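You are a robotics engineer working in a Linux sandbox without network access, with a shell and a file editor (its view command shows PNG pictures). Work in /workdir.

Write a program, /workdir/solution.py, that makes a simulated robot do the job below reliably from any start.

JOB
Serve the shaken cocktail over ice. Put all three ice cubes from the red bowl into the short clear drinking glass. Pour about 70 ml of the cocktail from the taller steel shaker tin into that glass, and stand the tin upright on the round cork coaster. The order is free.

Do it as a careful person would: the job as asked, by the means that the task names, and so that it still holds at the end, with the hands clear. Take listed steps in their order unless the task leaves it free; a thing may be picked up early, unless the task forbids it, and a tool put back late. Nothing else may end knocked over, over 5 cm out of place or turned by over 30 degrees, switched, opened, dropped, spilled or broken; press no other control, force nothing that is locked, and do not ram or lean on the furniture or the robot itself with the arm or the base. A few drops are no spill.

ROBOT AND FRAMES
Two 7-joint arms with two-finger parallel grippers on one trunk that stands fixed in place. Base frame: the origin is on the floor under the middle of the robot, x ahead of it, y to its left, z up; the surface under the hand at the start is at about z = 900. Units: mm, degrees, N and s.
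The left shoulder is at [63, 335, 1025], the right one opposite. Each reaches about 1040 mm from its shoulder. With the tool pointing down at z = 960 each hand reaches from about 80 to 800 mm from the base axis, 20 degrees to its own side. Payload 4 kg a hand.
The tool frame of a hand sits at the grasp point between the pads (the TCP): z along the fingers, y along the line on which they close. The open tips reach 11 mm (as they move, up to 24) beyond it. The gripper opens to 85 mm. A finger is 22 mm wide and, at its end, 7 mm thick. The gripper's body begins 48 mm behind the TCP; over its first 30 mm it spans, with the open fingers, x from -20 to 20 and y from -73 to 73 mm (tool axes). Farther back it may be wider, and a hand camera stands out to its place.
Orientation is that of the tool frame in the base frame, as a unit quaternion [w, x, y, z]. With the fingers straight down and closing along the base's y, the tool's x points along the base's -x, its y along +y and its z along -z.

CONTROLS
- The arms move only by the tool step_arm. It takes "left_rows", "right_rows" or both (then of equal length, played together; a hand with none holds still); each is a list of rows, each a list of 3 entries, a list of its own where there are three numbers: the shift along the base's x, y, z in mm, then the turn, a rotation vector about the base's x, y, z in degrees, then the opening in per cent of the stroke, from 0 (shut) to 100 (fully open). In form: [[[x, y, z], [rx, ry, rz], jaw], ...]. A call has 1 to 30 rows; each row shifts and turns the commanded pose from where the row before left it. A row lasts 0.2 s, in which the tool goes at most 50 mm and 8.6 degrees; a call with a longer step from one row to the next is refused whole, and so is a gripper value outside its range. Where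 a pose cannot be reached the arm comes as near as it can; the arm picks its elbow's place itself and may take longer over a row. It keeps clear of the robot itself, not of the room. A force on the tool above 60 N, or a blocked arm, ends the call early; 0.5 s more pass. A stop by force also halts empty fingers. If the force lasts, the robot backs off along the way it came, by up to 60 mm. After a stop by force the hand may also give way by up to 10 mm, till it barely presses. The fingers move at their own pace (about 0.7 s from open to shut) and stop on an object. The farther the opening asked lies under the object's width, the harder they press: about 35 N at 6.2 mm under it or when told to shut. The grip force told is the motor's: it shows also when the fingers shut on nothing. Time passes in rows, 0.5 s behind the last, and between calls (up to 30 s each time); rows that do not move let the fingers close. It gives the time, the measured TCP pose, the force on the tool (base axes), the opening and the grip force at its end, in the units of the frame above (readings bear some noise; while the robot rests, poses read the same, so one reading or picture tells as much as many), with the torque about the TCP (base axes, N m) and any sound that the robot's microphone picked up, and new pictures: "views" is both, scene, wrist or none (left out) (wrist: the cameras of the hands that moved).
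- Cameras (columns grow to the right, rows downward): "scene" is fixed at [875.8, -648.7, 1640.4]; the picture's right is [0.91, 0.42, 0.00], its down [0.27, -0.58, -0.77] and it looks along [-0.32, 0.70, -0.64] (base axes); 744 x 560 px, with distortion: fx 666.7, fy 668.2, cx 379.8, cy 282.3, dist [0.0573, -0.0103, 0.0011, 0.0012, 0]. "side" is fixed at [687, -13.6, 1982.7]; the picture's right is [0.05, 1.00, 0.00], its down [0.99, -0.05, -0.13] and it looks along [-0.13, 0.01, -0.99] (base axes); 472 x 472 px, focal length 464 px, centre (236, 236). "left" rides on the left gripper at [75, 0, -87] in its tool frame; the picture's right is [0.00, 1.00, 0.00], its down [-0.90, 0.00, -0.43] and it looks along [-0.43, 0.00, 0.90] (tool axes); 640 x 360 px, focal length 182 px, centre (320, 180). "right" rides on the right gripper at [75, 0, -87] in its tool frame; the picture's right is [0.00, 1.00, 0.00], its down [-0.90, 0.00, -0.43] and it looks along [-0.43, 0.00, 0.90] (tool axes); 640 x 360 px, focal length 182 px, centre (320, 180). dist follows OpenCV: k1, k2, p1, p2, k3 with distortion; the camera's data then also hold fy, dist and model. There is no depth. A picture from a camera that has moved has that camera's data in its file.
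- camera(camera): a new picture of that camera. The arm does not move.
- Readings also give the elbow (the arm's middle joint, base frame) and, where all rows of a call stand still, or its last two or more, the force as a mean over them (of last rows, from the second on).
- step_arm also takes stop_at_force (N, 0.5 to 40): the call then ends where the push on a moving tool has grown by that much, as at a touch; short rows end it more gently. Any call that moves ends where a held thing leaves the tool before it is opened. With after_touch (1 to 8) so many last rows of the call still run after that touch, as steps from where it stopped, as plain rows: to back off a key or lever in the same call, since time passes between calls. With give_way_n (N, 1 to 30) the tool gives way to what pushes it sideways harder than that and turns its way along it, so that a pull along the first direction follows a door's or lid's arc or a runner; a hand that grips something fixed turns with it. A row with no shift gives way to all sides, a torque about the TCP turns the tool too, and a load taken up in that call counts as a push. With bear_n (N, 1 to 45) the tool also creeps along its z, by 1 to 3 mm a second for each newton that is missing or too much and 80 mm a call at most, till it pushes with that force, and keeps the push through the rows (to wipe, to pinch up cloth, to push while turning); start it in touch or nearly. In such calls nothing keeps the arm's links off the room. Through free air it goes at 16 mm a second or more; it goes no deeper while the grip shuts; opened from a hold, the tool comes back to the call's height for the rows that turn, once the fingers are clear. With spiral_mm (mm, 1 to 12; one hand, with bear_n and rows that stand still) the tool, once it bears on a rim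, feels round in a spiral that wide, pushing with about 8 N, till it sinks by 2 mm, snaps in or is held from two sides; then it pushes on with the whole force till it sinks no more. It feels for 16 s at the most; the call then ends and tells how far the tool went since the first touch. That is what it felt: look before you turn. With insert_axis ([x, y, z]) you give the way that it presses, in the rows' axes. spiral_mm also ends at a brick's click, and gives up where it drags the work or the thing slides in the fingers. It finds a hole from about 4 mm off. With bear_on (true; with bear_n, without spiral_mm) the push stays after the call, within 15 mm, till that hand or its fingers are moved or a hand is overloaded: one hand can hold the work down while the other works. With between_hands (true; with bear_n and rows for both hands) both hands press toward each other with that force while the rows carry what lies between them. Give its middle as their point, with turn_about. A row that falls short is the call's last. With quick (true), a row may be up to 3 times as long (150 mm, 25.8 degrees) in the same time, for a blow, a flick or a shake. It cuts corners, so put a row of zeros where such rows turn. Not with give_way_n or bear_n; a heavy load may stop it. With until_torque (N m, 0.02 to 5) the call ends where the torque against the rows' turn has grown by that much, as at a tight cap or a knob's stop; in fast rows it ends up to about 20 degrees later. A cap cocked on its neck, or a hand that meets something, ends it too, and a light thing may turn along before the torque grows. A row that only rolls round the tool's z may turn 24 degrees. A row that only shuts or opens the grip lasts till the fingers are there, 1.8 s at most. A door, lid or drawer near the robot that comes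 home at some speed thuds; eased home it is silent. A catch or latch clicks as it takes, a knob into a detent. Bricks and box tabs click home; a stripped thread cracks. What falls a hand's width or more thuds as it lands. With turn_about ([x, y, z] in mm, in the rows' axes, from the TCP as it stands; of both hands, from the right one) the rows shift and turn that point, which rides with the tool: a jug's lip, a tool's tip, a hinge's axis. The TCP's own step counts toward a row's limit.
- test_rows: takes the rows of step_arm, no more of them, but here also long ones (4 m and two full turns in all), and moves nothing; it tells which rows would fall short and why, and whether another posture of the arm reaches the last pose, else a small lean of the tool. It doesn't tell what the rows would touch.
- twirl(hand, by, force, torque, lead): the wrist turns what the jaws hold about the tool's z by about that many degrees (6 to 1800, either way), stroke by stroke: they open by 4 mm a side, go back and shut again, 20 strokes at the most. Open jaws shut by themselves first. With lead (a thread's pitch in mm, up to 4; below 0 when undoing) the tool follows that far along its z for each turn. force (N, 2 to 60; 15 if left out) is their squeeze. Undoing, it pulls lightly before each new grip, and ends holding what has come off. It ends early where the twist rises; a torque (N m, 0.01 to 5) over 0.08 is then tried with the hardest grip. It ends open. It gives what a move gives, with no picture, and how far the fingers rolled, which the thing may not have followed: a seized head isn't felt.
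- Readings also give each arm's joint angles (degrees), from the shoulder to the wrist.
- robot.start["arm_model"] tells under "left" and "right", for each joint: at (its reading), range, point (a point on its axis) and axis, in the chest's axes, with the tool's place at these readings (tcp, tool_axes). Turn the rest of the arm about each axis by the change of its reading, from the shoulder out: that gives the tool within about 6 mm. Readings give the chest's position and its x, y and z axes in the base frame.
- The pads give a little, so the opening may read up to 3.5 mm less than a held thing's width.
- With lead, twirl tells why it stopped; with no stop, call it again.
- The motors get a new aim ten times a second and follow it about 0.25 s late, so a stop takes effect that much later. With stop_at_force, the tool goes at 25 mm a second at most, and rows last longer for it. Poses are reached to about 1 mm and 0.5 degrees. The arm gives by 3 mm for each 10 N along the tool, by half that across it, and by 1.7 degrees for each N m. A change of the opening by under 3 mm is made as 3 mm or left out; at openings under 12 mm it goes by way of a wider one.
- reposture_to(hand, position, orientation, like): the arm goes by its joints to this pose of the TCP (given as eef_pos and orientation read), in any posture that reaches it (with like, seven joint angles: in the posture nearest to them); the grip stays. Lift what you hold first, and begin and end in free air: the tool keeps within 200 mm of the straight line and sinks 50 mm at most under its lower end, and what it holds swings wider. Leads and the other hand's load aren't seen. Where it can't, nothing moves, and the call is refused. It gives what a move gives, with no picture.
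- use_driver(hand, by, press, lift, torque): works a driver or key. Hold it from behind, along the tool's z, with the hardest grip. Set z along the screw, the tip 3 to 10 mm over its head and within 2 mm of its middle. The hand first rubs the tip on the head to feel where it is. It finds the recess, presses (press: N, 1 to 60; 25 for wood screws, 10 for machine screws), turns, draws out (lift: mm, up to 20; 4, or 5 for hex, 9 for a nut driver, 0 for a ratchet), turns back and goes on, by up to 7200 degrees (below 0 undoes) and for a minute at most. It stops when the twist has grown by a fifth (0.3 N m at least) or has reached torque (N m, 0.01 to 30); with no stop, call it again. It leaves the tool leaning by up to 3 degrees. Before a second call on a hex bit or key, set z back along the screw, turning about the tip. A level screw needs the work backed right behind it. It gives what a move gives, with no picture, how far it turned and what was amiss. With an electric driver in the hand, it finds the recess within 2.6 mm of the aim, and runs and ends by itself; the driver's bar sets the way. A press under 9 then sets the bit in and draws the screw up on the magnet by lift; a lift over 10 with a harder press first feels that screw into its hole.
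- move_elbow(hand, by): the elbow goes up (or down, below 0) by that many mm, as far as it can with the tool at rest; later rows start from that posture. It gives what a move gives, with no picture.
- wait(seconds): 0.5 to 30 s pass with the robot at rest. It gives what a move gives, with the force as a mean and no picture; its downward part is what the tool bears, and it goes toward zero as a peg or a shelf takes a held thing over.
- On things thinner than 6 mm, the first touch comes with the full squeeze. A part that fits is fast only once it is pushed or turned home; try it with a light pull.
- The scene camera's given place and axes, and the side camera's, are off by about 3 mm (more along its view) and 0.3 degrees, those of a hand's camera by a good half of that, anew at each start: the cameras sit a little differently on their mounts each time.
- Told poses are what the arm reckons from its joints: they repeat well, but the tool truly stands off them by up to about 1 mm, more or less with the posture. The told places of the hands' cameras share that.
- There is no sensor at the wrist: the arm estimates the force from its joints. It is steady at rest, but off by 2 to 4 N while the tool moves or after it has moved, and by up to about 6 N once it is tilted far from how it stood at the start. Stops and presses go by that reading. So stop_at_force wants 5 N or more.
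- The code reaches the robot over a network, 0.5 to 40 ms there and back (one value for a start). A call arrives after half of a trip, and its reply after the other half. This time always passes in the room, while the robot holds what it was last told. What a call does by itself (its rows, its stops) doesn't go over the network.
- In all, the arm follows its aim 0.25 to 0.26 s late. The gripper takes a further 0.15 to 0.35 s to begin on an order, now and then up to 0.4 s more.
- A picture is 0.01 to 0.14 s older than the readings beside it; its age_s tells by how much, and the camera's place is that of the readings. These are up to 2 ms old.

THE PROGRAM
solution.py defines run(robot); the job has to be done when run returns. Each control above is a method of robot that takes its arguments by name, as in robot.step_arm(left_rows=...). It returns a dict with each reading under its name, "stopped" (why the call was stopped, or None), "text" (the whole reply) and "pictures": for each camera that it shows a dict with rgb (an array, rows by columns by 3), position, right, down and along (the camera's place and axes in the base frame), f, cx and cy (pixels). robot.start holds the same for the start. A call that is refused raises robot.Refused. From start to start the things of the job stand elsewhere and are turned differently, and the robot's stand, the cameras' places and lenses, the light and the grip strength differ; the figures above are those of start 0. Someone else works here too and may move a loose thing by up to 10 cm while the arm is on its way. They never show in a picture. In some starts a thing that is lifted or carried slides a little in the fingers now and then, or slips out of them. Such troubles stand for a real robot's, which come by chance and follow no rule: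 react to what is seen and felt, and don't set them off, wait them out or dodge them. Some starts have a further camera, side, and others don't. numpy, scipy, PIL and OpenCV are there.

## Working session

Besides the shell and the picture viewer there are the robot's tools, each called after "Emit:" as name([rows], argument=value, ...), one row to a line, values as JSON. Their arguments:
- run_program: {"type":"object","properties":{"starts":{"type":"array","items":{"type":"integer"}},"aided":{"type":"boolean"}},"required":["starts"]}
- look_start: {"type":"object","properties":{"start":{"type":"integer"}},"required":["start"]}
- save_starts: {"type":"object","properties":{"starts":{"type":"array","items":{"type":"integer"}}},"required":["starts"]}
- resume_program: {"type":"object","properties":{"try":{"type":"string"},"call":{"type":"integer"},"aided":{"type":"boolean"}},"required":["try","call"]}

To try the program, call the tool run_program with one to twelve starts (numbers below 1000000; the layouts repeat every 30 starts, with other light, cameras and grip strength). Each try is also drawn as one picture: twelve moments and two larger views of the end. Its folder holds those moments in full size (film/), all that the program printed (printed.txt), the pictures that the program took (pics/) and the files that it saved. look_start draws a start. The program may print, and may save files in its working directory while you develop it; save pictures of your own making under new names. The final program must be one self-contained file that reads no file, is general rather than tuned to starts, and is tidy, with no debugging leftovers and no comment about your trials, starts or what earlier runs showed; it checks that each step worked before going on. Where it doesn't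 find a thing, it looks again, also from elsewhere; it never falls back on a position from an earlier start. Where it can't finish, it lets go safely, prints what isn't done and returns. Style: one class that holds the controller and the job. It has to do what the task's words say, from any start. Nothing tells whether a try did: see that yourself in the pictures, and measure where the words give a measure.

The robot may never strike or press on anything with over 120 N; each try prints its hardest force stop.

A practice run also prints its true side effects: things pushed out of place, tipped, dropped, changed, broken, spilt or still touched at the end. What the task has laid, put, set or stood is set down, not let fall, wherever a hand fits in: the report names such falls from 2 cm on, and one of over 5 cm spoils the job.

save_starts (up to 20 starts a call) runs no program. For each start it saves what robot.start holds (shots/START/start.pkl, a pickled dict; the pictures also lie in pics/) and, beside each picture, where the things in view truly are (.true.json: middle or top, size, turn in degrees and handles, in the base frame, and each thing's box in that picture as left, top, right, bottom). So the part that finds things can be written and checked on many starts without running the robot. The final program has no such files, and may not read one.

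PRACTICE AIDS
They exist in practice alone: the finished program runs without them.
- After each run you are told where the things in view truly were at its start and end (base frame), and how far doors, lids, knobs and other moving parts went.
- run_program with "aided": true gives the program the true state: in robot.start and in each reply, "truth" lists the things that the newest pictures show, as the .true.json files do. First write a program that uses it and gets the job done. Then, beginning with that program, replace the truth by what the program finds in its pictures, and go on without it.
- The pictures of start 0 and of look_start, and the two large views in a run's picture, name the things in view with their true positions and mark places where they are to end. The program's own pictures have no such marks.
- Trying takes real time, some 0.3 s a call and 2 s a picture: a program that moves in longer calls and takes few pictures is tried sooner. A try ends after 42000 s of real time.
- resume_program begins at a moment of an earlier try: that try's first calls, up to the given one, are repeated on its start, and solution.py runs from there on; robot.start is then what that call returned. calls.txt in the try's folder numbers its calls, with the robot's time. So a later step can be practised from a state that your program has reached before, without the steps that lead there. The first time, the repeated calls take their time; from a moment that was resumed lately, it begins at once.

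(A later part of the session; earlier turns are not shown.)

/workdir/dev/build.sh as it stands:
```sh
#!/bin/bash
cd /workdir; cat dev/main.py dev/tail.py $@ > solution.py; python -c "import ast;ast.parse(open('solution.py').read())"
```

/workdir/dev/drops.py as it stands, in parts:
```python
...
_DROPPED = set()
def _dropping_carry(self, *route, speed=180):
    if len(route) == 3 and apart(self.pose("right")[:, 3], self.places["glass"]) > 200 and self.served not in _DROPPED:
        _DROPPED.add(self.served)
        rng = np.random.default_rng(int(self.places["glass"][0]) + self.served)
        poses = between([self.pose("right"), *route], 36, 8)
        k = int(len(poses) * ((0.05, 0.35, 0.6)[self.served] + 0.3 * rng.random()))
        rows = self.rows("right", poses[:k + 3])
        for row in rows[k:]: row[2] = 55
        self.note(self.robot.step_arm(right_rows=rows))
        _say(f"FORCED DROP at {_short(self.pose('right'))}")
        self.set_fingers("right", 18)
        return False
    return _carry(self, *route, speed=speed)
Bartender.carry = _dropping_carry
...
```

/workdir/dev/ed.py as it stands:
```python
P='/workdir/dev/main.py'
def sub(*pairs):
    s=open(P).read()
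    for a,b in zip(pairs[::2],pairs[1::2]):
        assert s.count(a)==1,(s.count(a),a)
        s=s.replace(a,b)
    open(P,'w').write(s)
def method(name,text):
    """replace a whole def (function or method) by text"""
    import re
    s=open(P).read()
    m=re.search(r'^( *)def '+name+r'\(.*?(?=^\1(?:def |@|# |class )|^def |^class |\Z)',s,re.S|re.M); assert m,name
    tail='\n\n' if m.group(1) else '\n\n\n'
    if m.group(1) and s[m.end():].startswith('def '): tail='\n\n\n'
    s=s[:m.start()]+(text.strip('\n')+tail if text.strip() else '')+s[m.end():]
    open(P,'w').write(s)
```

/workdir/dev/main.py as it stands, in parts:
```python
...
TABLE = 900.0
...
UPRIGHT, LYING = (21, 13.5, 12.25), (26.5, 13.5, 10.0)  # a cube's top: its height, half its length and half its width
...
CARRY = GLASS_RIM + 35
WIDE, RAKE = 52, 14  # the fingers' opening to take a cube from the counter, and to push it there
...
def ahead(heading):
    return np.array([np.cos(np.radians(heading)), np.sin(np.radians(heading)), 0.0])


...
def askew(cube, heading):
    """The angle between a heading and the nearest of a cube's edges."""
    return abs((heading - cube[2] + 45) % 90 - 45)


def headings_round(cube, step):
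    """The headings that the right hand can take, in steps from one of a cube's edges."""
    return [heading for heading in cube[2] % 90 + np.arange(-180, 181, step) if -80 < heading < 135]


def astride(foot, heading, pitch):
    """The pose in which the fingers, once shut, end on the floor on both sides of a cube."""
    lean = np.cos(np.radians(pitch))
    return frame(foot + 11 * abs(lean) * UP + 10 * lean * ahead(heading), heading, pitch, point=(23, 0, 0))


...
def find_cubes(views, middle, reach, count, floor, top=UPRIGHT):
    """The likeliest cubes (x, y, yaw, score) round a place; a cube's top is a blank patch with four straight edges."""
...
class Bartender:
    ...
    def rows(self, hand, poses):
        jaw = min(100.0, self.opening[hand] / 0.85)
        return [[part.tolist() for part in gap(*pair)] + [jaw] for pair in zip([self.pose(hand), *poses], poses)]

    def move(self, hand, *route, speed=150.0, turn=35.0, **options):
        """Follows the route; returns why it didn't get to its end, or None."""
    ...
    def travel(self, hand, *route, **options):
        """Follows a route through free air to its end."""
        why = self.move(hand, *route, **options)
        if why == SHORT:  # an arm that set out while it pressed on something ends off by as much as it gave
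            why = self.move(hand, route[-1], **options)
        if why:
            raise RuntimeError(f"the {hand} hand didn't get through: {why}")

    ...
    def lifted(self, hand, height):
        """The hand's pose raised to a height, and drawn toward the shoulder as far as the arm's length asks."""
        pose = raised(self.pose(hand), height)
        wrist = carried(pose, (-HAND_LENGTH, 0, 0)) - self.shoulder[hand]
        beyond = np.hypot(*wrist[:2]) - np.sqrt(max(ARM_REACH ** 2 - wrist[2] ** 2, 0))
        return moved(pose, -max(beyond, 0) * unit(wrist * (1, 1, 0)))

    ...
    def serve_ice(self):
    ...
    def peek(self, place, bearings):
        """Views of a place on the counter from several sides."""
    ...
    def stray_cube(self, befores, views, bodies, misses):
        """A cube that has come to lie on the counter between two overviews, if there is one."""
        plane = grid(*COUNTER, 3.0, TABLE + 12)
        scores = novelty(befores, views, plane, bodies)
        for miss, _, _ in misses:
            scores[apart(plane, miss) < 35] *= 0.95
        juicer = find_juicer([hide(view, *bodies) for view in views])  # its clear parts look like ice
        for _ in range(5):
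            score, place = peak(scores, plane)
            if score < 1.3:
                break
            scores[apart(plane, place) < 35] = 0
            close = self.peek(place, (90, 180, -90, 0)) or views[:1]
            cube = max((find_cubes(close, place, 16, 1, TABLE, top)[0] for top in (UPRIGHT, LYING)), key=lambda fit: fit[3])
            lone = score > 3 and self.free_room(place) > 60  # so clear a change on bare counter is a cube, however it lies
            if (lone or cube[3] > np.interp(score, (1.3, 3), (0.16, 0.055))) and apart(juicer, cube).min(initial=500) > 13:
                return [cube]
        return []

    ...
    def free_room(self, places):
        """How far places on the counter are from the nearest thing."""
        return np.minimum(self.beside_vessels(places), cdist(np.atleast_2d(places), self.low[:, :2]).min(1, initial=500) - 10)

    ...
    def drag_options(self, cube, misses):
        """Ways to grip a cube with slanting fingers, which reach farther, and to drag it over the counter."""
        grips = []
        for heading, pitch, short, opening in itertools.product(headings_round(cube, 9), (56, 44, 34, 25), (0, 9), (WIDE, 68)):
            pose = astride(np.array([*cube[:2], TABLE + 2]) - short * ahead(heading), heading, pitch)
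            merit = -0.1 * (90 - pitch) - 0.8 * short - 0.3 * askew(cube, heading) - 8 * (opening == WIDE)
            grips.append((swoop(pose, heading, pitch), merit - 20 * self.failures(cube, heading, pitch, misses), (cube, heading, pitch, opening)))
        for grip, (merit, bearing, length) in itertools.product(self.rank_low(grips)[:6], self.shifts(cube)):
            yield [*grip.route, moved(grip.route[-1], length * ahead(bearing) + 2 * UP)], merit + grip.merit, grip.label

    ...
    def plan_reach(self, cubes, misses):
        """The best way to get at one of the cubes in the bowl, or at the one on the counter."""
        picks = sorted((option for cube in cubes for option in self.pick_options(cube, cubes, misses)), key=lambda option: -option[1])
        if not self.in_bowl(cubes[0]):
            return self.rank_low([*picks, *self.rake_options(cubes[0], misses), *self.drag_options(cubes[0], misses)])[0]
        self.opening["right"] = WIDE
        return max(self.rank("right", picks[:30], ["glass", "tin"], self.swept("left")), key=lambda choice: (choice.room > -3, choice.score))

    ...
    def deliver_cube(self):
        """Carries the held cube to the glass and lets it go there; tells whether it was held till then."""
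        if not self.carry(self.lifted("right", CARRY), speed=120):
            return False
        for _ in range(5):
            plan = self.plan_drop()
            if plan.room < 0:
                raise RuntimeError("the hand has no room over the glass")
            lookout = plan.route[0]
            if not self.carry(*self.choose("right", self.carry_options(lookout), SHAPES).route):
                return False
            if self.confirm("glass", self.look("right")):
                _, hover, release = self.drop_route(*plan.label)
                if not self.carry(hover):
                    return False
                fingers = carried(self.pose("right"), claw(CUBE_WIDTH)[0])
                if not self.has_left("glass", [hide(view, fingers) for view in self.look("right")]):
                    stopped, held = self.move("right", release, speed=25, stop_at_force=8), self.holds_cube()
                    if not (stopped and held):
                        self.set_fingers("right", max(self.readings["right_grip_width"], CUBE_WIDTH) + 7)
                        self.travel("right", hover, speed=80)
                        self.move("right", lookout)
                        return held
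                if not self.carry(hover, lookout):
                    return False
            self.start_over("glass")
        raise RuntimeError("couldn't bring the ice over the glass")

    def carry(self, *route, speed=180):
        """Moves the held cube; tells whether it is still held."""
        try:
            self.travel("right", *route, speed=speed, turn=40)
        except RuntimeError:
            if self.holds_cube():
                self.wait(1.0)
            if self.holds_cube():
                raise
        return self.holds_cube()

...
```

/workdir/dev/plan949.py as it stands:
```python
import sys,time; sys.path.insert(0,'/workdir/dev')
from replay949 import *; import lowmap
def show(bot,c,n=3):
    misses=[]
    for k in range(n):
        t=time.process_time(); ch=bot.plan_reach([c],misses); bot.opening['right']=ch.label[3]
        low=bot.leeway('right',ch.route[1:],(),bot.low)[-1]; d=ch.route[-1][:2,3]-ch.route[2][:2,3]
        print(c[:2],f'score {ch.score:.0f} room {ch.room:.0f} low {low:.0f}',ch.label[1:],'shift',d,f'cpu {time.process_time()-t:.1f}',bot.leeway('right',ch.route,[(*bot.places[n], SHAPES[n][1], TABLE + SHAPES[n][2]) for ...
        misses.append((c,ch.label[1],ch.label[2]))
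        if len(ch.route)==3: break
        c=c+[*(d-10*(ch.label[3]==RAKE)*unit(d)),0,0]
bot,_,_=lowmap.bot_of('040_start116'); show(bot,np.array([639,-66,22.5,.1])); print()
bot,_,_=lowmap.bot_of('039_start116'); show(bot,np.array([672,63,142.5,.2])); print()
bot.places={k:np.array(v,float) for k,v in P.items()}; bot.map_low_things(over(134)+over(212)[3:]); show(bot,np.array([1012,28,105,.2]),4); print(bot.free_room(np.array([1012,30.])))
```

Emit:
resume_program(try="042_start949279", call=212)

```text
start 949279: the program ran to its end; ended at 379 s after 169 calls; force stops 0; side effects: none; picture: runs/043_start949279/film.png
truly, at the start (base frame, mm): ice cube middle [629.0, -200.0, 916.0], turned 90.0 degrees; cocktail glass middle [878.0, 89.0, 958.0], turned 133.0 degrees; ice cube middle [658.0, -197.0, 916.0], turned 90.0 degrees; ice cube middle [598.0, -200.0, 917.0], turned 90.0 degrees; large shaker tin middle [388.0, 144.0, 989.0], turned 4.0 degrees; coaster middle [749.0, 241.0, 903.0], turned 0.0 degrees; black pestle middle [407.0, -378.0, 946.0], turned 123.0 degrees; rosemary sprig middle [391.0, -393.0, 934.0], turned 117.0 degrees; cocktail strainer middle [507.0, -65.0, 908.0], turned 116.0 degrees; white mortar middle [416.0, -394.0, 925.0], turned 90.0 degrees; rosemary sprig middle [453.0, 314.0, 904.0], turned -30.0 degrees; rosemary sprig middle [508.0, 299.0, 909.0], turned -11.0 degrees; rosemary sprig middle [464.0, 359.0, 922.0], turned 166.0 degrees; red ice bowl middle [628.0, -197.0, 948.0], turned 90.0 degrees; rosemary sprig middle [508.0, 357.0, 922.0], turned -100.0 degrees; rosemary sprig middle [448.0, 364.0, 904.0], turned -53.0 degrees
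truly, at the end (base frame, mm): ice cube middle [865.0, 91.0, 937.0], turned 80.0 degrees; cocktail glass middle [878.0, 89.0, 958.0], turned 133.0 degrees; ice cube middle [1123.0, 62.0, 912.0], turned -146.0 degrees; ice cube middle [891.0, 87.0, 936.0], turned 80.0 degrees; large shaker tin middle [744.0, 243.0, 995.0], turned -17.0 degrees; coaster middle [749.0, 241.0, 903.0], turned 0.0 degrees; rosemary sprig middle [453.0, 314.0, 904.0], turned -30.0 degrees; rosemary sprig middle [464.0, 359.0, 922.0], turned 166.0 degrees; rosemary sprig middle [508.0, 299.0, 909.0], turned -11.0 degrees; rosemary sprig middle [448.0, 364.0, 904.0], turned -53.0 degrees; rosemary sprig middle [486.0, 358.0, 913.0], turned 175.0 degrees; rosemary sprig middle [490.0, 354.0, 904.0], turned -54.0 degrees; rosemary sprig middle [508.0, 357.0, 922.0], turned -100.0 degrees; rosemary sprig middle [482.0, 382.0, 911.0], turned 174.0 degrees; rosemary sprig middle [534.0, 347.0, 904.0], turned -55.0 degrees; rosemary sprig middle [458.0, 408.0, 904.0], turned 0.0 degrees
```

```bash
cd /workdir; grep -vE "look #|rank in peek" runs/043_start949279/log.txt | sed -e 's/ \+/ /g' -e 's/\.0\b//g' -e 's/(\[view[^)]*)//' | cut -c1-260 | head -60
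```

```text
 244.8 find -> [718, -18]
 244.8 serve_ice()
 244.8 overview()
 246.7 move(right,<450,-200,1220.1 h25 p44.7 r0>) -> None at <450,-200,1220 h25 p44.7 r0> F[-0.6, -2.5, 0.4] w85.1 j[15, -16, 3, 104, -11, 47, 17] 
 247.4 move(right,<450,-200,1220 h25 p45 r0>) -> None at <450,-200,1220 h25 p45.2 r-0.1> F[-0.1, -2, -0.5] w85.1 j[14, -16, 2, 104, -10, 48, 16] 
 248.5 set_fingers(right,85) -> 85.10 at <450,-200,1220.1 h25 p45.2 r0> F[0.1, -2, -0.5] w85.1 j[14, -16, 2, 104, -10, 48, 16] 
 249.2 reposture(right,<450,-200,1220 h25 p45 r0>) -> None
 249.2 overview -> [view,view,view,view]
 249.2 stray_cube,arr(48, 3),arr(48, 3)],[])
 249.2 find -> [718, -18]
 249.2 peak in stray_cube [3.96,[1033, 30]]
 249.2 CAN'T follow Choice(-18523138.5,room -314,None) right hand would fall short: row 1 (row 1: joint 4 at its end (1 is at the shoulder); short by 285 mm and 23 degrees; no clear posture reaches the last pose from here
 249.2 CAN'T follow Choice(-18523142.9,room -311,None) right hand would fall short: row 1 (row 1: joint 4 at its end (1 is at the shoulder); short by 282 mm and 22 degrees; no clear posture reaches the last pose from here
 249.2 CAN'T follow Choice(-18523142.9,room -242,None) right hand would fall short: row 1 (row 1: joint 4 at its end (1 is at the shoulder); short by 247 mm and 13 degrees; no clear posture reaches the last pose from here
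 249.2 CAN'T follow Choice(-18523146.6,room -305,None) right hand would fall short: row 1 (row 1: joint 4 at its end (1 is at the shoulder); short by 270 mm and 27 degrees; no clear posture reaches the last pose from here
 249.2 CAN'T follow Choice(-18523147.1,room -264,None) right hand would fall short: row 1 (row 1: joint 4 at its end (1 is at the shoulder); short by 264 mm and 14 degrees; no clear posture reaches the last pose from here
 249.2 CAN'T follow Choice(-1239.9,room -55,None) right hand would fall short: row 1 (row 1: joint 4 at its end (1 is at the shoulder); short by 72 mm and 3 degrees; no clear posture reaches the last pose from here; 
 249.2 CAN'T follow Choice(-1249.6,room -55,None) right hand would fall short: row 1 (row 1: joint 4 at its end (1 is at the shoulder); short by 69 mm and 3 degrees; no clear posture reaches the last pose from here; 
 249.2 CAN'T follow Choice(-117794.6,room -124,None) right hand would fall short: row 1 (row 1: joint 4 at its end (1 is at the shoulder); short by 148 mm and 5 degrees; no clear posture reaches the last pose from here)
 249.2 CAN'T follow Choice(-18523134.3,room -360,None) right hand would fall short: row 1 (row 1: joint 4 at its end (1 is at the shoulder); short by 325 mm and 25 degrees; no clear posture reaches the last pose from here
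 249.2 find_cubes -> [[1018, 29, 127.5, -0.01]]
 249.2 find_cubes -> [[1045, 21, 97.5, 0.01]]
 249.2 stray_cube -> [[1045, 21, 97.5, 0.01]]
 249.2 grip_cube([[1045, 21, 97.5, 0.01]],[])
 249.2 plan_reach([[1045, 21, 97.5, 0.01]],[]) -> Choice(-248.3,room -5,[[1045, 21, 97.5, 0.01],25.50,25,68]) cpu 7.7
 249.2 grip_cube -> False
 249.2 overview()
 259.8 move(right,<450,-200,1220.1 h25 p45.2 r0>) -> None at <450,-200,1220 h25 p45.2 r0.1> F[0.7, -2.5, -0.9] w68.5 j[15, -16, 3, 104, -11, 48, 17] 
 260.5 move(right,<450,-200,1220 h25 p45 r0>) -> None at <450,-200,1220.2 h25 p44.7 r-0> F[0.6, -1.7, -0.4] w68.5 j[14, -16, 2, 104, -11, 47, 16] 
 262.2 set_fingers(right,85) -> 85.10 at <450,-200,1220.2 h25 p44.7 r-0> F[0.5, -1.7, -0.5] w85.1 j[14, -16, 2, 104, -11, 47, 16] 
 262.9 reposture(right,<450,-200,1220 h25 p45 r0>) -> None
 262.9 overview -> [view,view,view,view]
 262.9 stray_cube,arr(48, 3),arr(48, 3)],[[[1045, 21, 97.5, 0.01],25.50,25]])
 262.9 find -> [718, -18]
 262.9 peak in stray_cube [4.66,[1012, 33]]
 262.9 CAN'T follow Choice(-18523143.1,room -297,None) right hand would fall short: row 1 (row 1: joint 4 at its end (1 is at the shoulder); short by 270 mm and 23 degrees; no clear posture reaches the last pose from here
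 262.9 CAN'T follow Choice(-18523147,room -226,None) right hand would fall short: row 1 (row 1: joint 4 at its end (1 is at the shoulder); short by 232 mm and 13 degrees; no clear posture reaches the last pose from here
 262.9 CAN'T follow Choice(-18523147.7,room -248,None) right hand would fall short: row 1 (row 1: joint 4 at its end (1 is at the shoulder); short by 249 mm and 14 degrees; no clear posture reaches the last pose from here
 262.9 CAN'T follow Choice(-18523148.4,room -294,None) right hand would fall short: row 1 (row 1: joint 4 at its end (1 is at the shoulder); short by 267 mm and 22 degrees; no clear posture reaches the last pose from here
 262.9 CAN'T follow Choice(-18523157.7,room -290,None) right hand would fall short: row 1 (row 1: joint 4 at its end (1 is at the shoulder); short by 255 mm and 26 degrees; no clear posture reaches the last pose from here
 262.9 CAN'T follow Choice(-423.5,room -38,None) right hand would fall short: row 1 (row 1: joint 4 at its end (1 is at the shoulder); short by 54 mm and 2 degrees; no clear posture reaches the last pose from here; 
 262.9 CAN'T follow Choice(-483.7,room -36,None) right hand would fall short: row 1 (row 1: joint 4 at its end (1 is at the shoulder); short by 52 mm and 2 degrees; no clear posture reaches the last pose from here; 
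 262.9 CAN'T follow Choice(-488.6,room -39,None) right hand would fall short: row 1 (row 1: joint 4 at its end (1 is at the shoulder); short by 51 mm and 2 degrees; no clear posture reaches the last pose from here; 
 262.9 CAN'T follow Choice(-31902.2,room -104,None) right hand would fall short: row 1 (row 1: joint 4 at its end (1 is at the shoulder); short by 128 mm and 4 degrees; no clear posture reaches the last pose from here)
 262.9 CAN'T follow Choice(-18523133.8,room -343,None) right hand would fall short: row 1 (row 1: joint 4 at its end (1 is at the shoulder); short by 310 mm and 24 degrees; no clear posture reaches the last pose from here
 262.9 find_cubes -> [[1012, 28, 105, 0.22]]
 262.9 find_cubes -> [[1008, 24, 105, 0.18]]
 262.9 stray_cube -> [[1012, 28, 105, 0.22]]
 262.9 grip_cube([[1012, 28, 105, 0.22]],[[[1045, 21, 97.5, 0.01],25.50,25]])
 262.9 plan_reach([[1012, 28, 105, 0.22]],[[[1045, 21, 97.5, 0.01],25.50,25]]) -> Choice(-199.3,room 5,[[1012, 28, 105, 0.22],24.00,25,68]) cpu 7.5
 276.8 move(right,<964,7,1050 h24 p10 r0>) -> None at <964,6,1049.6 h24 p10.2 r-0.1> F[0.3, -3.2, 1.8] w68.5 j[5, 67, -39, 49, -23, -13, 58] 
 284.2 move(right,<964,7,940.7 h24 p25 r0>,<1001,23,921.7 h24 p25 r0>,speed=25,stop_at_force=14) -> None at <1000,23,923 h24 p25.1 r-0.1> F[-1, -1.3, 0.3] w68.5 j[21, 79, 18, 19, -43, 18, 27] 
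 285.9 set_fingers(right,36) -> 36.50 at <1000,23,923.6 h24 p25.1 r-0.1> F[-0.6, -1.2, -0.4] w36.5 j[21, 79, 18, 19, -43, 18, 27] 
 287.6 move(right,<1001,23,918.7 h24 p25 r0>,speed=25) -> None at <1002,23,919.6 h24 p24.8 r-0> F[-1.6, -2, 2.5] w36.5 j[21, 80, 19, 18, -42, 19, 26] 
 288.7 set_fingers(right,18) -> 18.20 at <1002,23,920.1 h24 p24.6 r0> F[-0.9, -1.9, 2.3] w18.2 j[21, 80, 18, 18, -43, 18, 26] 
 290.4 set_fingers(right,68) -> 67.50 at <1002,24,919.7 h24 p24.5 r-0> F[-0.3, -2.9, 0.1] w67.5 j[21, 80, 18, 18, -43, 18, 27] 
 291.5 move(right,<965,7,938.7 h24 p24.5 r-0>,speed=80) -> None at <965,7,939.3 h24 p24.5 r-0> F[-0.4, -1.9, 0] w67.5 j[18, 68, -2, 42, -44, 5, 48] 
 291.5 grip_cube -> False
 291.5 overview()
 294.2 move(right,<958,5,1130 h24 p24.5 r-0>) -> None at <959,4,1130.8 h24 p24.6 r-0.1> F[0.5, -2.3, 0.1] w67.5 j[23, 60, 23, 26, -38, 31, 20] 
```

View /workdir/runs/043_start949279/film.png

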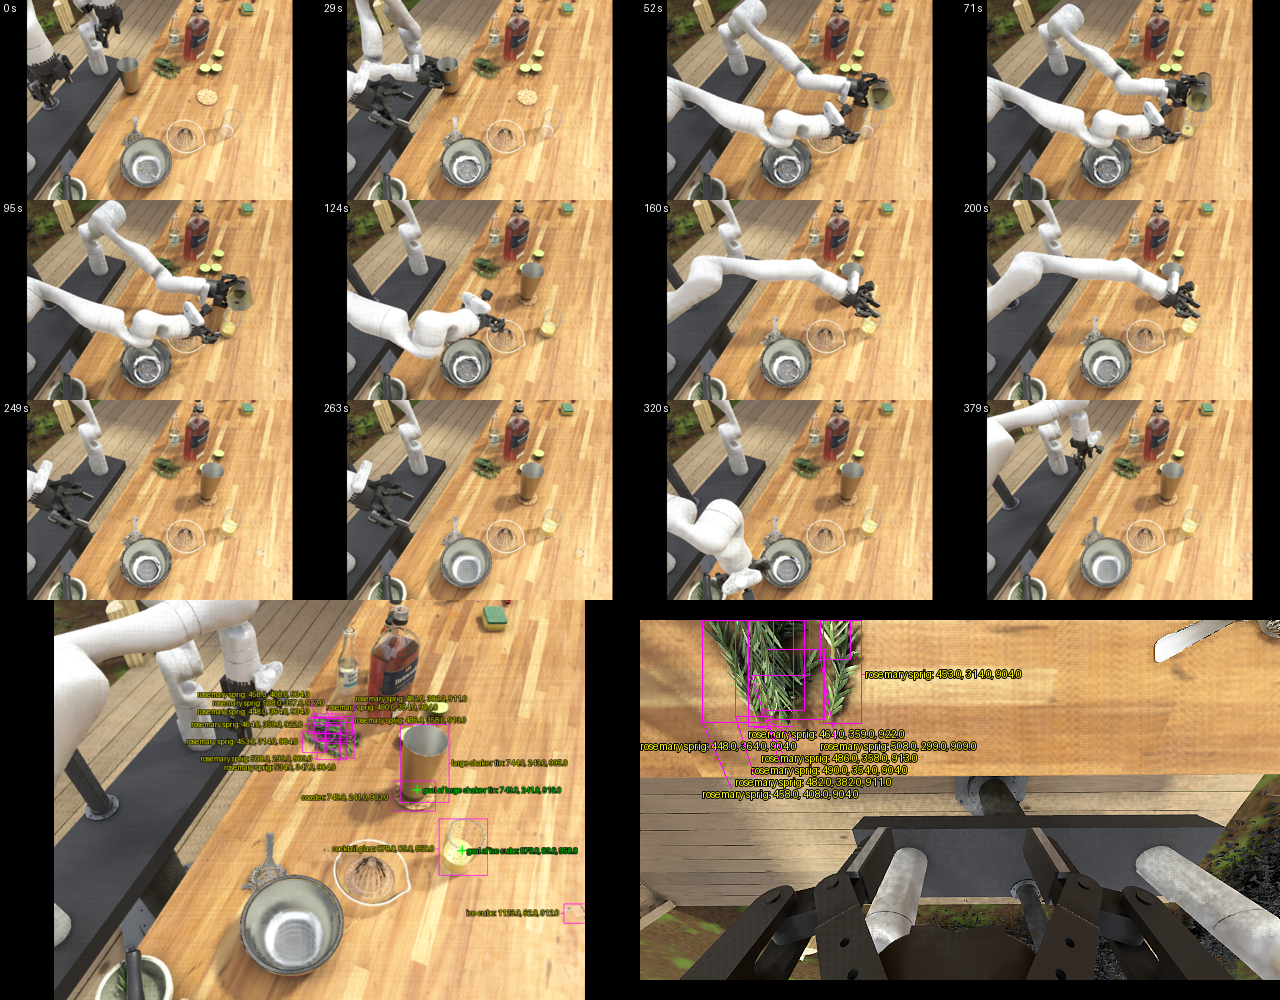

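```bash
cd /workdir; python - <<'E'
import sys; sys.path.insert(0,'dev')
from ed import *
sub('''            close = self.peek(place, (90, 180, -90, 0)) or views[:1]
            cube = max((find_cubes(close, place, 16, 1, TABLE, top)[0] for top in (UPRIGHT, LYING)), key=lambda fit: fit[3])
            lone = score > 3 and self.free_room(place) > 60  # so clear a change on bare counter is a cube, however it lies
''','''            lone = score > 3 and self.free_room(place) > 60  # so clear a change on bare counter is a cube, however it lies
            close = self.peek(place, (90, 180, -90, 0)) or views[:1]
            cube = max((find_cubes(close, place, 28 if lone else 16, 1, TABLE, top)[0] for top in (UPRIGHT, LYING)), key=lambda fit: fit[3])
''',
'''        for heading, pitch, short, opening in itertools.product(headings_round(cube, 9), (56, 44, 34, 25), (0, 9), (WIDE, 68)):
            pose = astride(np.array([*cube[:2], TABLE + 2]) - short * ahead(heading), heading, pitch)
            merit = -0.1 * (90 - pitch) - 0.8 * short - 0.3 * askew(cube, heading) - 8 * (opening == WIDE)
''','''        for heading, pitch, past, opening in itertools.product(headings_round(cube, 9), (56, 44, 34, 25), (2, 10), (WIDE, 68)):
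            pose = astride(np.array([*cube[:2], TABLE + 2]) + past * ahead(heading), heading, pitch)
            merit = -0.4 * (90 - pitch) - 2.5 * (10 - past) - 0.5 * askew(cube, heading) - 8 * (opening == WIDE)
''',
'''        """Ways to grip a cube with slanting fingers, which reach farther, and to drag it over the counter."""''',
'''        """Ways to drag a cube over the counter with slanting fingers, which reach farther but hold it less surely."""''',
'''    def carry(self, *route, speed=180):
        """Moves the held cube; tells whether it is still held."""
        try:
            self.travel("right", *route, speed=speed, turn=40)
''','''    def carry(self, *route):
        """Moves the held cube gently, since ice that slips skids far; tells whether it is still held."""
        try:
            self.travel("right", *route, speed=110, turn=30)
''','''self.carry(self.lifted("right", CARRY), speed=120)''','''self.carry(self.lifted("right", CARRY))''')
s=open('dev/drops.py').read()
s=s.replace('def _dropping_carry(self, *route, speed=180):','def _dropping_carry(self, *route):').replace('*route, speed=speed)','*route)').replace('*route], 36, 8)','*route], 22, 6)').replace('poses[:k + 3])','poses[:k + 6])[-30:] if k + 6 <= 30 else self.rows("right", poses[:30])').replace('((0.05, 0.35, 0.6)[self.served] + 0.3 * rng.random()))','((0.15, 0.45, 0.65)[self.served] + 0.2 * rng.random())); k = min(k, 25)')
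open('dev/drops.py','w').write(s)
E
sed -n 3,18p dev/drops.py; python dev/plan949.py; dev/build.sh dev/drops.py
```

```text
_carry = Bartender.carry
_DROPPED = set()
def _dropping_carry(self, *route):
    if len(route) == 3 and apart(self.pose("right")[:, 3], self.places["glass"]) > 200 and self.served not in _DROPPED:
        _DROPPED.add(self.served)
        rng = np.random.default_rng(int(self.places["glass"][0]) + self.served)
        poses = between([self.pose("right"), *route], 22, 6)
        k = int(len(poses) * ((0.15, 0.45, 0.65)[self.served] + 0.2 * rng.random())); k = min(k, 25)
        rows = self.rows("right", poses[:k + 6])[-30:] if k + 6 <= 30 else self.rows("right", poses[:30])
        for row in rows[k:]: row[2] = 55
        self.note(self.robot.step_arm(right_rows=rows))
        _say(f"FORCED DROP at {_short(self.pose('right'))}")
        self.set_fingers("right", 18)
        return False
    return _carry(self, *route)
Bartender.carry = _dropping_carry
[639. -66.] score -82 room 1 low -0 (np.float64(58.5), 90, 52) shift [0. 0.] cpu 2.2 [ 36. 368. 253. 100.   1. 500.]

[672.  63.] score -108 room -1 low -5 (np.float64(22.5), 72, 14) shift [-138.58  -57.4 ] cpu 2.1 [ 43. 276. 139.  -1.  67. 500.]
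[542.66   9.42] score 1 room 25 low 23 (np.float64(52.5), 90, 52) shift [0. 0.] cpu 2.1 [ 76. 296. 280.  25.  71. 500.]

[1012.   28.] score -230 room 2 low 18 (np.float64(24.0), 25, 68) shift [ -56.94 -212.5 ] cpu 2.2 [  5. 430. 186.   3.   2. 500.]
[ 955.06 -184.5 ] score -86 room 33 low 37 (np.float64(15.0), 44, 68) shift [-110.   -190.53] cpu 2.1 [ 49. 440. 348. 181.  63. 500.]
[ 845.06 -375.03] score -34 room 48 low 24 (np.float64(30.0), 56, 14) shift [-199.19 -115.  ] cpu 2.2 [ 48. 479. 517. 374. 108. 500.]
[ 654.53 -485.03] score 8 room 46 low 42 (np.float64(-75.0), 90, 52) shift [0. 0.] cpu 2.3 [ 59. 489. 629. 526. 140. 500.]
[108.41]
```

Emit:
run_program(starts=[49,58,45,116], aided=true)

```text
start 49: the program ran to its end; ended at 512 s after 460 calls; force stops 0; side effects: none; picture: runs/044_start49/film.png
truly, at the start (base frame, mm): ice cube middle [629.0, -200.0, 916.0], turned 90.0 degrees; cocktail glass middle [878.0, 89.0, 958.0], turned 133.0 degrees; ice cube middle [658.0, -197.0, 916.0], turned 90.0 degrees; ice cube middle [598.0, -200.0, 917.0], turned 90.0 degrees; large shaker tin middle [388.0, 144.0, 989.0], turned 3.0 degrees; coaster middle [749.0, 241.0, 903.0], turned 0.0 degrees; black pestle middle [407.0, -378.0, 946.0], turned 123.0 degrees; rosemary sprig middle [391.0, -393.0, 934.0], turned 117.0 degrees; rosemary sprig middle [453.0, 314.0, 904.0], turned -30.0 degrees; cocktail strainer middle [507.0, -66.0, 908.0], turned 116.0 degrees; rosemary sprig middle [464.0, 358.0, 922.0], turned 166.0 degrees; rosemary sprig middle [508.0, 299.0, 909.0], turned -11.0 degrees; rosemary sprig middle [448.0, 364.0, 904.0], turned -53.0 degrees; rosemary sprig middle [487.0, 357.0, 913.0], turned 175.0 degrees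; white mortar middle [416.0, -394.0, 925.0], turned 90.0 degrees; rosemary sprig middle [508.0, 357.0, 922.0], turned -100.0 degrees
truly, at the end (base frame, mm): cocktail glass middle [878.0, 89.0, 958.0], turned 133.0 degrees; ice cube middle [677.0, -103.0, 912.0], turned -168.0 degrees; ice cube middle [771.0, -150.0, 915.0], turned -146.0 degrees; large shaker tin middle [747.0, 242.0, 995.0], turned -18.0 degrees; coaster middle [749.0, 241.0, 903.0], turned 0.0 degrees; red ice bowl middle [608.0, -182.0, 948.0], turned 92.0 degrees; twist-off cap middle [562.0, 578.0, 1124.0], turned 74.0 degrees; black pestle middle [407.0, -378.0, 946.0], turned 123.0 degrees; cocktail strainer middle [507.0, -66.0, 908.0], turned 116.0 degrees; white mortar middle [416.0, -394.0, 925.0], turned 90.0 degrees; wooden muddler middle [580.0, -383.0, 921.0], turned -86.0 degrees; twist-off cap middle [544.0, 674.0, 1124.0], turned 42.0 degrees; whiskey bottle middle [604.0, 480.0, 1058.0], turned 68.0 degrees; syrup bottle middle [461.0, 546.0, 997.0], turned 70.0 degrees; stripped rosemary stalk middle [715.0, -135.0, 901.0], turned -115.0 degrees; small shaker tin middle [513.0, -532.0, 970.0], turned 90.0 degrees
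Not done: only 1 of 3 ice cubes were put into the glass
t=511.5 poured 69.4 served 1 coaster True side True

start 58: the program ran to its end; ended at 695 s after 668 calls; force stops 0; side effects: none; picture: runs/044_start58/film.png
truly, at the start (base frame, mm): ice cube middle [579.0, -200.0, 916.0], turned 90.0 degrees; cocktail glass middle [877.0, 83.0, 958.0], turned 94.0 degrees; ice cube middle [608.0, -197.0, 916.0], turned 90.0 degrees; ice cube middle [548.0, -200.0, 917.0], turned 90.0 degrees; large shaker tin middle [361.0, 111.0, 989.0], turned 163.0 degrees; coaster middle [675.0, 186.0, 903.0], turned 84.0 degrees; rosemary sprig middle [403.0, 314.0, 904.0], turned -30.0 degrees; rosemary sprig middle [458.0, 299.0, 909.0], turned -11.0 degrees; rosemary sprig middle [414.0, 358.0, 922.0], turned 166.0 degrees; black pestle middle [357.0, -378.0, 946.0], turned 123.0 degrees; rosemary sprig middle [341.0, -393.0, 934.0], turned 117.0 degrees; rosemary sprig middle [458.0, 357.0, 922.0], turned -100.0 degrees; rosemary sprig middle [437.0, 357.0, 913.0], turned 175.0 degrees; cocktail strainer middle [457.0, -66.0, 908.0], turned 116.0 degrees; rosemary sprig middle [398.0, 364.0, 904.0], turned -53.0 degrees; rosemary sprig middle [440.0, 353.0, 904.0], turned -54.0 degrees
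truly, at the end (base frame, mm): ice cube middle [1025.0, -8.0, 913.0], turned -45.0 degrees; cocktail glass middle [885.0, 95.0, 958.0], turned 94.0 degrees; ice cube middle [876.0, 107.0, 941.0], turned 117.0 degrees; ice cube middle [895.0, 88.0, 942.0], turned 52.0 degrees; large shaker tin middle [673.0, 183.0, 995.0], turned 133.0 degrees; coaster middle [675.0, 186.0, 903.0], turned 84.0 degrees; red ice bowl middle [579.0, -196.0, 948.0], turned 90.0 degrees; twist-off cap middle [512.0, 578.0, 1124.0], turned 74.0 degrees; cocktail strainer middle [457.0, -66.0, 908.0], turned 116.0 degrees; black pestle middle [357.0, -378.0, 946.0], turned 123.0 degrees; rosemary sprig middle [341.0, -393.0, 934.0], turned 117.0 degrees; wooden muddler middle [530.0, -383.0, 921.0], turned -86.0 degrees; white mortar middle [366.0, -394.0, 925.0], turned 90.0 degrees; twist-off cap middle [494.0, 674.0, 1124.0], turned 42.0 degrees; whiskey bottle middle [554.0, 480.0, 1058.0], turned 68.0 degrees; stripped rosemary stalk middle [665.0, -135.0, 901.0], turned -115.0 degrees
Not done: only 2 of 3 ice cubes were put into the glass
t=694.2 poured 72.9 served 2 coaster True side True

start 45: the program ran to its end; ended at 568 s after 585 calls; force stops 0; side effects: none; picture: runs/044_start45/film.png
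truly, at the start (base frame, mm): ice cube middle [529.0, -250.0, 916.0], turned 90.0 degrees; cocktail glass middle [806.0, 85.0, 958.0], turned 132.0 degrees; ice cube middle [558.0, -247.0, 916.0], turned 90.0 degrees; ice cube middle [498.0, -250.0, 917.0], turned 90.0 degrees; large shaker tin middle [537.0, 97.0, 989.0], turned -87.0 degrees; coaster middle [674.0, 133.0, 903.0], turned 97.0 degrees; cocktail strainer middle [407.0, -116.0, 908.0], turned 116.0 degrees; red ice bowl middle [528.0, -247.0, 948.0], turned 90.0 degrees; rosemary sprig middle [408.0, 249.0, 909.0], turned -11.0 degrees; rosemary sprig middle [353.0, 264.0, 904.0], turned -30.0 degrees; rosemary sprig middle [408.0, 307.0, 922.0], turned -100.0 degrees; black pestle middle [307.0, -428.0, 946.0], turned 123.0 degrees; rosemary sprig middle [364.0, 308.0, 922.0], turned 166.0 degrees; rosemary sprig middle [291.0, -443.0, 934.0], turned 117.0 degrees; rosemary sprig middle [387.0, 307.0, 913.0], turned 175.0 degrees; rosemary sprig middle [390.0, 303.0, 904.0], turned -54.0 degrees
truly, at the end (base frame, mm): 
t=568.1 poured 69.4 served 3 coaster True side True

start 116: the program ran to its end; ended at 795 s after 775 calls; force stops 0; side effects: none; picture: runs/044_start116/film.png
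truly, at the start (base frame, mm): ice cube middle [629.0, -200.0, 916.0], turned 90.0 degrees; cocktail glass middle [622.0, 144.0, 958.0], turned 91.0 degrees; ice cube middle [658.0, -197.0, 916.0], turned 90.0 degrees; ice cube middle [598.0, -200.0, 917.0], turned 90.0 degrees; large shaker tin middle [468.0, 187.0, 989.0], turned 169.0 degrees; coaster middle [895.0, 231.0, 903.0], turned -180.0 degrees; small shaker tin middle [513.0, -532.0, 970.0], turned 90.0 degrees; rosemary sprig middle [391.0, -393.0, 934.0], turned 117.0 degrees; black pestle middle [407.0, -378.0, 946.0], turned 123.0 degrees; white mortar middle [416.0, -394.0, 925.0], turned 90.0 degrees; rosemary sprig middle [453.0, 314.0, 904.0], turned -30.0 degrees; rosemary sprig middle [508.0, 299.0, 909.0], turned -11.0 degrees; rosemary sprig middle [464.0, 358.0, 922.0], turned 166.0 degrees; rosemary sprig middle [448.0, 364.0, 904.0], turned -53.0 degrees; rosemary sprig middle [508.0, 357.0, 922.0], turned -100.0 degrees; rosemary sprig middle [487.0, 357.0, 913.0], turned 175.0 degrees
truly, at the end (base frame, mm): cocktail glass middle [621.0, 144.0, 958.0], turned 91.0 degrees; ice cube middle [610.0, 148.0, 944.0], turned -108.0 degrees; ice cube middle [658.0, -87.0, 913.0], turned 104.0 degrees; large shaker tin middle [898.0, 241.0, 995.0], turned 163.0 degrees; coaster middle [895.0, 231.0, 903.0], turned -180.0 degrees; twist-off cap middle [562.0, 578.0, 1124.0], turned 74.0 degrees; red ice bowl middle [640.0, -202.0, 948.0], turned 89.0 degrees; black pestle middle [407.0, -378.0, 946.0], turned 123.0 degrees; cocktail strainer middle [507.0, -66.0, 908.0], turned 116.0 degrees; rosemary sprig middle [391.0, -393.0, 934.0], turned 117.0 degrees; white mortar middle [416.0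, -394.0, 925.0], turned 90.0 degrees; wooden muddler middle [580.0, -383.0, 921.0], turned -86.0 degrees; twist-off cap middle [544.0, 674.0, 1124.0], turned 42.0 degrees; whiskey bottle middle [604.0, 480.0, 1058.0], turned 68.0 degrees; syrup bottle middle [461.0, 546.0, 997.0], turned 70.0 degrees; small shaker tin middle [513.0, -532.0, 970.0], turned 90.0 degrees
Not done: only 2 of 3 ice cubes were put into the glass
t=795.3 poured 76.3 served 2 coaster True side True
```

```bash
cd /workdir; cat > dev/stray2.sh <<'E'
#!/bin/bash
sed -n '/serve_ice()/,$p' runs/$1/log.txt | grep -E "FORCED|stray_cube ->|grip_cube ->|deliver_cube -> T|  plan_reach|stopped in|fell short|TRUE|Stopped|let_go" | grep -v "rank in" | awk '/TRUE/{sub(/^ *[0-9.]+ +/,""); if($0==last) next; last=$0} {print}' | sed -e 's/ \+/ /g' -e 's/\.0\b//g' -e 's/plan_reach(.*) -> Choice/plan/' -e 's/move(right.*stopped in row.* at </STOP </' -e 's/ F\[.*//' -e 's/ cpu.*//' -e 's/grip_cube -> /g /' -e 's/stray_cube -> /stray /' -e 's/FORCED DROP at/DROP/' | cut -c1-150 | sed 's/^ [0-9.]* //' | tr '\n' '|' | sed 's/|TRUE/\nTRUE/g'; echo
E
chmod +x dev/stray2.sh; for s in 49 58 45 116; do echo == $s; dev/stray2.sh 044_start$s; done
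```

```text
== 49
TRUE {(629, -200, 916): (90, 0), (658, -197, 916): (90, 0), (598, -200, 917): (90, 0)}|plan(-5,room 31,[[656, -200, 97.5, 0.23],7.50,90,56])|g True|DROP <643,-10,1064.9 h3 p54.9 r-0.9>
TRUE {(627, -200, 916): (91, 0), (677, -103, 912): (-168, 0), (598, -200, 917): (90, 0)}|plan(-5.9,room 35,[[625, -203, 97.5, 0.22],7.50,90,44])|g True|deliver_cube -> True
TRUE {(677, -103, 912): (-168, 0), (597, -200, 917): (90, 0)}|plan(-154.3,room 28,[[596, -203, 90, 0.23],90.00,90,68])|g True|DROP <813,-1,1119.3 h14 p38.8 r-6.8>
TRUE {(677, -103, 912): (-168, 0), (891, -128, 915): (-141, 95)}|plan(-66.6,room -1,[[587, -173, 45, 0.08],-45.00,90,56])|move(right,<594,-171,960 h-45 p89.8 r0.1>,speed=80) -> it fell short at <592,-171,951.3 h-45 p90.2 r-0.3>|g False|stray [[889, -131, 37.5, 0.13]]|plan(-106.2,room 7,[[889, -131, 37.5, 0.13],7.50,56,14])|g False
TRUE {(677, -103, 912): (-168, 0), (841, -142, 915): (-137, 95)}|plan(-70,room 24,[[580, -165, 52.5, 0.1],-37.50,102,44])|g False|stray [[854, -163, 30, 0.12]]|plan(-82,room 10,[[854, -163, 30, 0.12],0.00,56,14])|g False
TRUE {(677, -103, 912): (-168, 0), (828, -139, 915): (-138, 95)}|plan(-116.6,room 23,[[575, -168, 60, 0.09],-30.00,102,44])|g False|stray [[825, -140, 37.5, 0.15]]|plan(-82.7,room 8,[[825, -140, 37.5, 0.15],22.50,56,14])|g False
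TRUE {(677, -103, 912): (-168, 0), (799, -146, 915): (-136, 95)}|plan(-154.5,room 20,[[573, -165, 60, 0.1],-30.00,102,44])|g False|stray [[799, -147, 135, 0.1]]|plan(-83.2,room 13,[[799, -147, 135, 0.1],15.00,72,14])|g False
TRUE {(677, -103, 912): (-168, 0), (771, -150, 915): (-146, 95)}|
== 58
TRUE {(579, -200, 916): (90, 0), (608, -197, 916): (90, 0), (548, -200, 917): (90, 0)}|plan(3.3,room 137,[[548, -201, 0, 0.31],0.00,90,44])|g True|DROP <758,-174,1065.4 h23 p58.2 r4.9>
TRUE {(547, -210, 916): (109, 0), (580, -225, 916): (145, 0), (560, -179, 918): (159, 94)}|plan(-16.6,room 107,[[581, -226, 142.5, 0.28],-37.50,90,68])|g True|deliver_cube -> True
TRUE {(555, -202, 916): (111, 0), (868, 93, 934): (159, 90), (567, -171, 918): (159, 94)}|plan(-23.7,room 121,[[555, -203, 112.5, 0.25],-67.50,90,68])|g True|DROP <804,-80,1073.7 h16 p42.2 r6.2>
TRUE {(846, -62, 913): (-61, 95), (868, 93, 934): (159, 90), (569, -165, 918): (160, 94)}|plan(-43.3,room 106,[[569, -166, 157.5, 0.19],67.50,90,68])|g True|deliver_cube -> True
TRUE {(846, -62, 913): (-61, 95), (875, 98, 941): (110, 91), (875, 71, 941): (-69, 90)}|stray [[843, -36, 7.5, 0.17]]|plan(-79.4,room 38,[[843, -36, 7.5, 0.17],7.50,56,68])|STOP <845,-47,925.6 h8 p56.1 r0>|g False
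TRUE {(1025, -8, 913): (-45, 95), (875, 98, 941): (110, 91), (875, 71, 941): (-69, 90)}|stray [[851, 43, 142.5, 0.08]]|plan(-136.4,room 4,[[851, 43, 142.5, 0.08],52.50,44,68])|g False
TRUE {(1025, -8, 913): (-45, 95), (883, 103, 941): (-16, 90), (887, 76, 942): (9, 180)}|stray [[858, 47, 142.5, 0.09]]|plan(-172.9,room 1,[[858, 47, 142.5, 0.09],61.50,34,68])|g False
TRUE {(1025, -8, 913): (-45, 95), (880, 110, 940): (-161, 90), (890, 85, 941): (14, 179), (881, 110, 940): (136, 93)}|stray [[806, -14, 90, 0.06]]|plan(-94.4,room 29,[[806, -14, 90, 0.06],0.00,56,68])|g False
TRUE {(1025, -8, 913): (-45, 95), (877, 109, 940): (100, 93), (894, 88, 943): (32, 177), (876, 107, 940): (173, 93), (893, 87, 942): (31, 174)}|stray [[806, -14, 90, 0.06]]|plan(-110.4,room 54,[[806, -14, 90, 0.06],27.00,56,68])|g False
TRUE {(1025, -8, 913): (-45, 95), (872, 102, 940): (159, 93), (893, 87, 942): (54, 178), (873, 104, 939): (81, 91), (894, 89, 941): (56, 171)}|stray [[874, 134, 142.5, 0.11]]|plan(-331.5,room -18,[[874, 134, 142.5, 0.11],22.50,40,14])|g False
TRUE {(1025, -8, 913): (-45, 95), (876, 107, 941): (117, 91), (895, 88, 942): (52, 180)}|stray [[885, 93, 112.5, 0.16]]|plan(-259,room -19,[[885, 93, 112.5, 0.16],58.50,34,68])|g False|stray [[899, 95, 52.5, 0.11]]|plan(-439.7,room -32,[[899, 95, 52.5, 0.11],43.50,25,68])|g False|stray [[806, -14, 90, 0.06]]|plan(-123.2,room 47,[[806, -14, 90, 0.06],75.00,40,14])|g False|
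== 45
TRUE {(529, -250, 916): (90, 0), (558, -247, 916): (90, 0), (498, -250, 917): (90, 0)}|plan(2.7,room 139,[[556, -247, 90, 0.3],0.00,90,44])|g True|DROP <715,-221,1058.6 h14 p68.6 r5>
TRUE {(527, -250, 916): (90, 0), (658, -249, 912): (88, 0), (498, -250, 917): (90, 0)}|plan(1.3,room 154,[[523, -251, 0, 0.29],0.00,90,44])|g True|deliver_cube -> True
TRUE {(911, 100, 935): (66, 0), (658, -249, 912): (88, 0), (496, -250, 917): (90, 0)}|plan(8.4,room 163,[[494, -249, 97.5, 0.29],7.50,90,44])|g True|DROP <808,-89,1073.1 h36 p38.2 r2>
TRUE {(911, 100, 935): (66, 0), (658, -249, 912): (88, 0), (804, -124, 914): (129, 94)}|stray [[802, -123, 127.5, 0.21]]|plan(-32.5,room 46,[[802, -123, 127.5, 0.21],52.50,56,14])|g False
TRUE {(911, 100, 935): (66, 0), (658, -249, 912): (88, 0), (725, -230, 914): (122, 94)}|stray [[874, 61, 135, 0.06]]|plan(-116.8,room 5,[[874, 61, 135, 0.06],54.00,34,68])|g False
TRUE {(912, 103, 935): (74, 0), (658, -249, 912): (88, 0), (725, -230, 914): (122, 94)}|stray [[722, -230, 120, 0.19]]|plan(-22.4,room 41,[[722, -230, 120, 0.19],45.00,72,14])|g False
TRUE {(912, 103, 935): (74, 0), (658, -249, 912): (88, 0), (706, -253, 914): (126, 94)}|stray [[704, -252, 120, 0.16]]|plan(0.3,room 14,[[704, -252, 120, 0.16],30.00,90,52])|g True|deliver_cube -> True
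TRUE {(658, -249, 912): (88, 0), (897, 106, 948): (139, 78)}|stray [[656, -250, 172.5, 0.09]]|plan(-22.6,room 3,[[656, -250, 172.5, 0.09],-7.50,90,52])|g True|DROP <802,17,1077.7 h40 p30.2 r0>
TRUE {}|
== 116
TRUE {(629, -200, 916): (90, 0), (658, -197, 916): (90, 0), (598, -200, 917): (90, 0)}|plan(6.2,room 92,[[598, -197, 90, 0.28],0.00,90,44])|g True|DROP <578,-6,1065.9 h19 p74.4 r1.5>
TRUE {(629, -200, 916): (90, 0), (658, -197, 916): (90, 0), (617, -58, 913): (109, 0)}|plan(4.3,room 71,[[628, -199, 90, 0.26],0.00,90,44])|g True|deliver_cube -> True
TRUE {(630, 146, 934): (-178, 0), (658, -197, 916): (90, 0), (617, -58, 913): (109, 0)}|plan(6.6,room 40,[[659, -195, 90, 0.25],0.00,90,44])|g True|DROP <638,-141,1050.6 h6 p85.4 r0.5>
TRUE {(630, 146, 934): (-178, 0), (645, -186, 916): (-115, 0), (617, -58, 913): (109, 0)}|plan(6.8,room 52,[[643, -184, 67.5, 0.18],67.50,90,44])|g True|deliver_cube -> True
TRUE {(610, 148, 944): (-108, 43), (617, -58, 913): (109, 0)}|stray [[619, -58, 112.5, 0.24]]|plan(-52.9,room 7,[[619, -58, 112.5, 0.24],58.50,90,52])|g False
TRUE {(610, 148, 944): (-108, 43), (619, -58, 913): (105, 0)}|stray [[621, -58, 105, 0.27]]|plan(-68.3,room 7,[[621, -58, 105, 0.27],123.00,90,52])|STOP <624,-56,944 h123 p90.5 r-1.5>|g False|stray [[621, -58, 105, 0.25]]|plan(-70.4,room 4,[[621, -58, 105, 0.25],87.00,90,52])|g False
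TRUE {(610, 148, 944): (-108, 43), (637, -59, 913): (105, 0)}|stray [[639, -60, 105, 0.33]]|plan(-73.7,room 2,[[639, -60, 105, 0.33],51.00,90,52])|g False
TRUE {(610, 148, 944): (-108, 43), (640, -61, 913): (106, 0)}|stray [[641, -60, 105, 0.27]]|plan(-97,room 1,[[641, -60, 105, 0.27],105.00,90,52])|STOP <640,-65,950.5 h104 p90.3 r-2>|g False
TRUE {(610, 148, 944): (-108, 43), (638, -61, 913): (106, 0)}|stray [[640, -61, 105, 0.3]]|plan(-109.2,room 15,[[640, -61, 105, 0.3],-45.00,72,14])|g False
TRUE {(610, 148, 944): (-108, 43), (658, -87, 913): (104, 0)}|stray [[808, 32, 30, 0.06]]|plan(-142.5,room 37,[[808, 32, 30, 0.06],12.00,56,68])|STOP <805,30,954.6 h12 p55.1 r-0.6>|g False|stray []|plan(-4.1,room 61,[[636, -200, 45, 0.03],45.00,90,44])|g False|stray [[662, 7, 90, 0.06]]|plan(-117.3,room 8,[[662, 7, 90, 0.06],-30.00,72,14])|g False|
```

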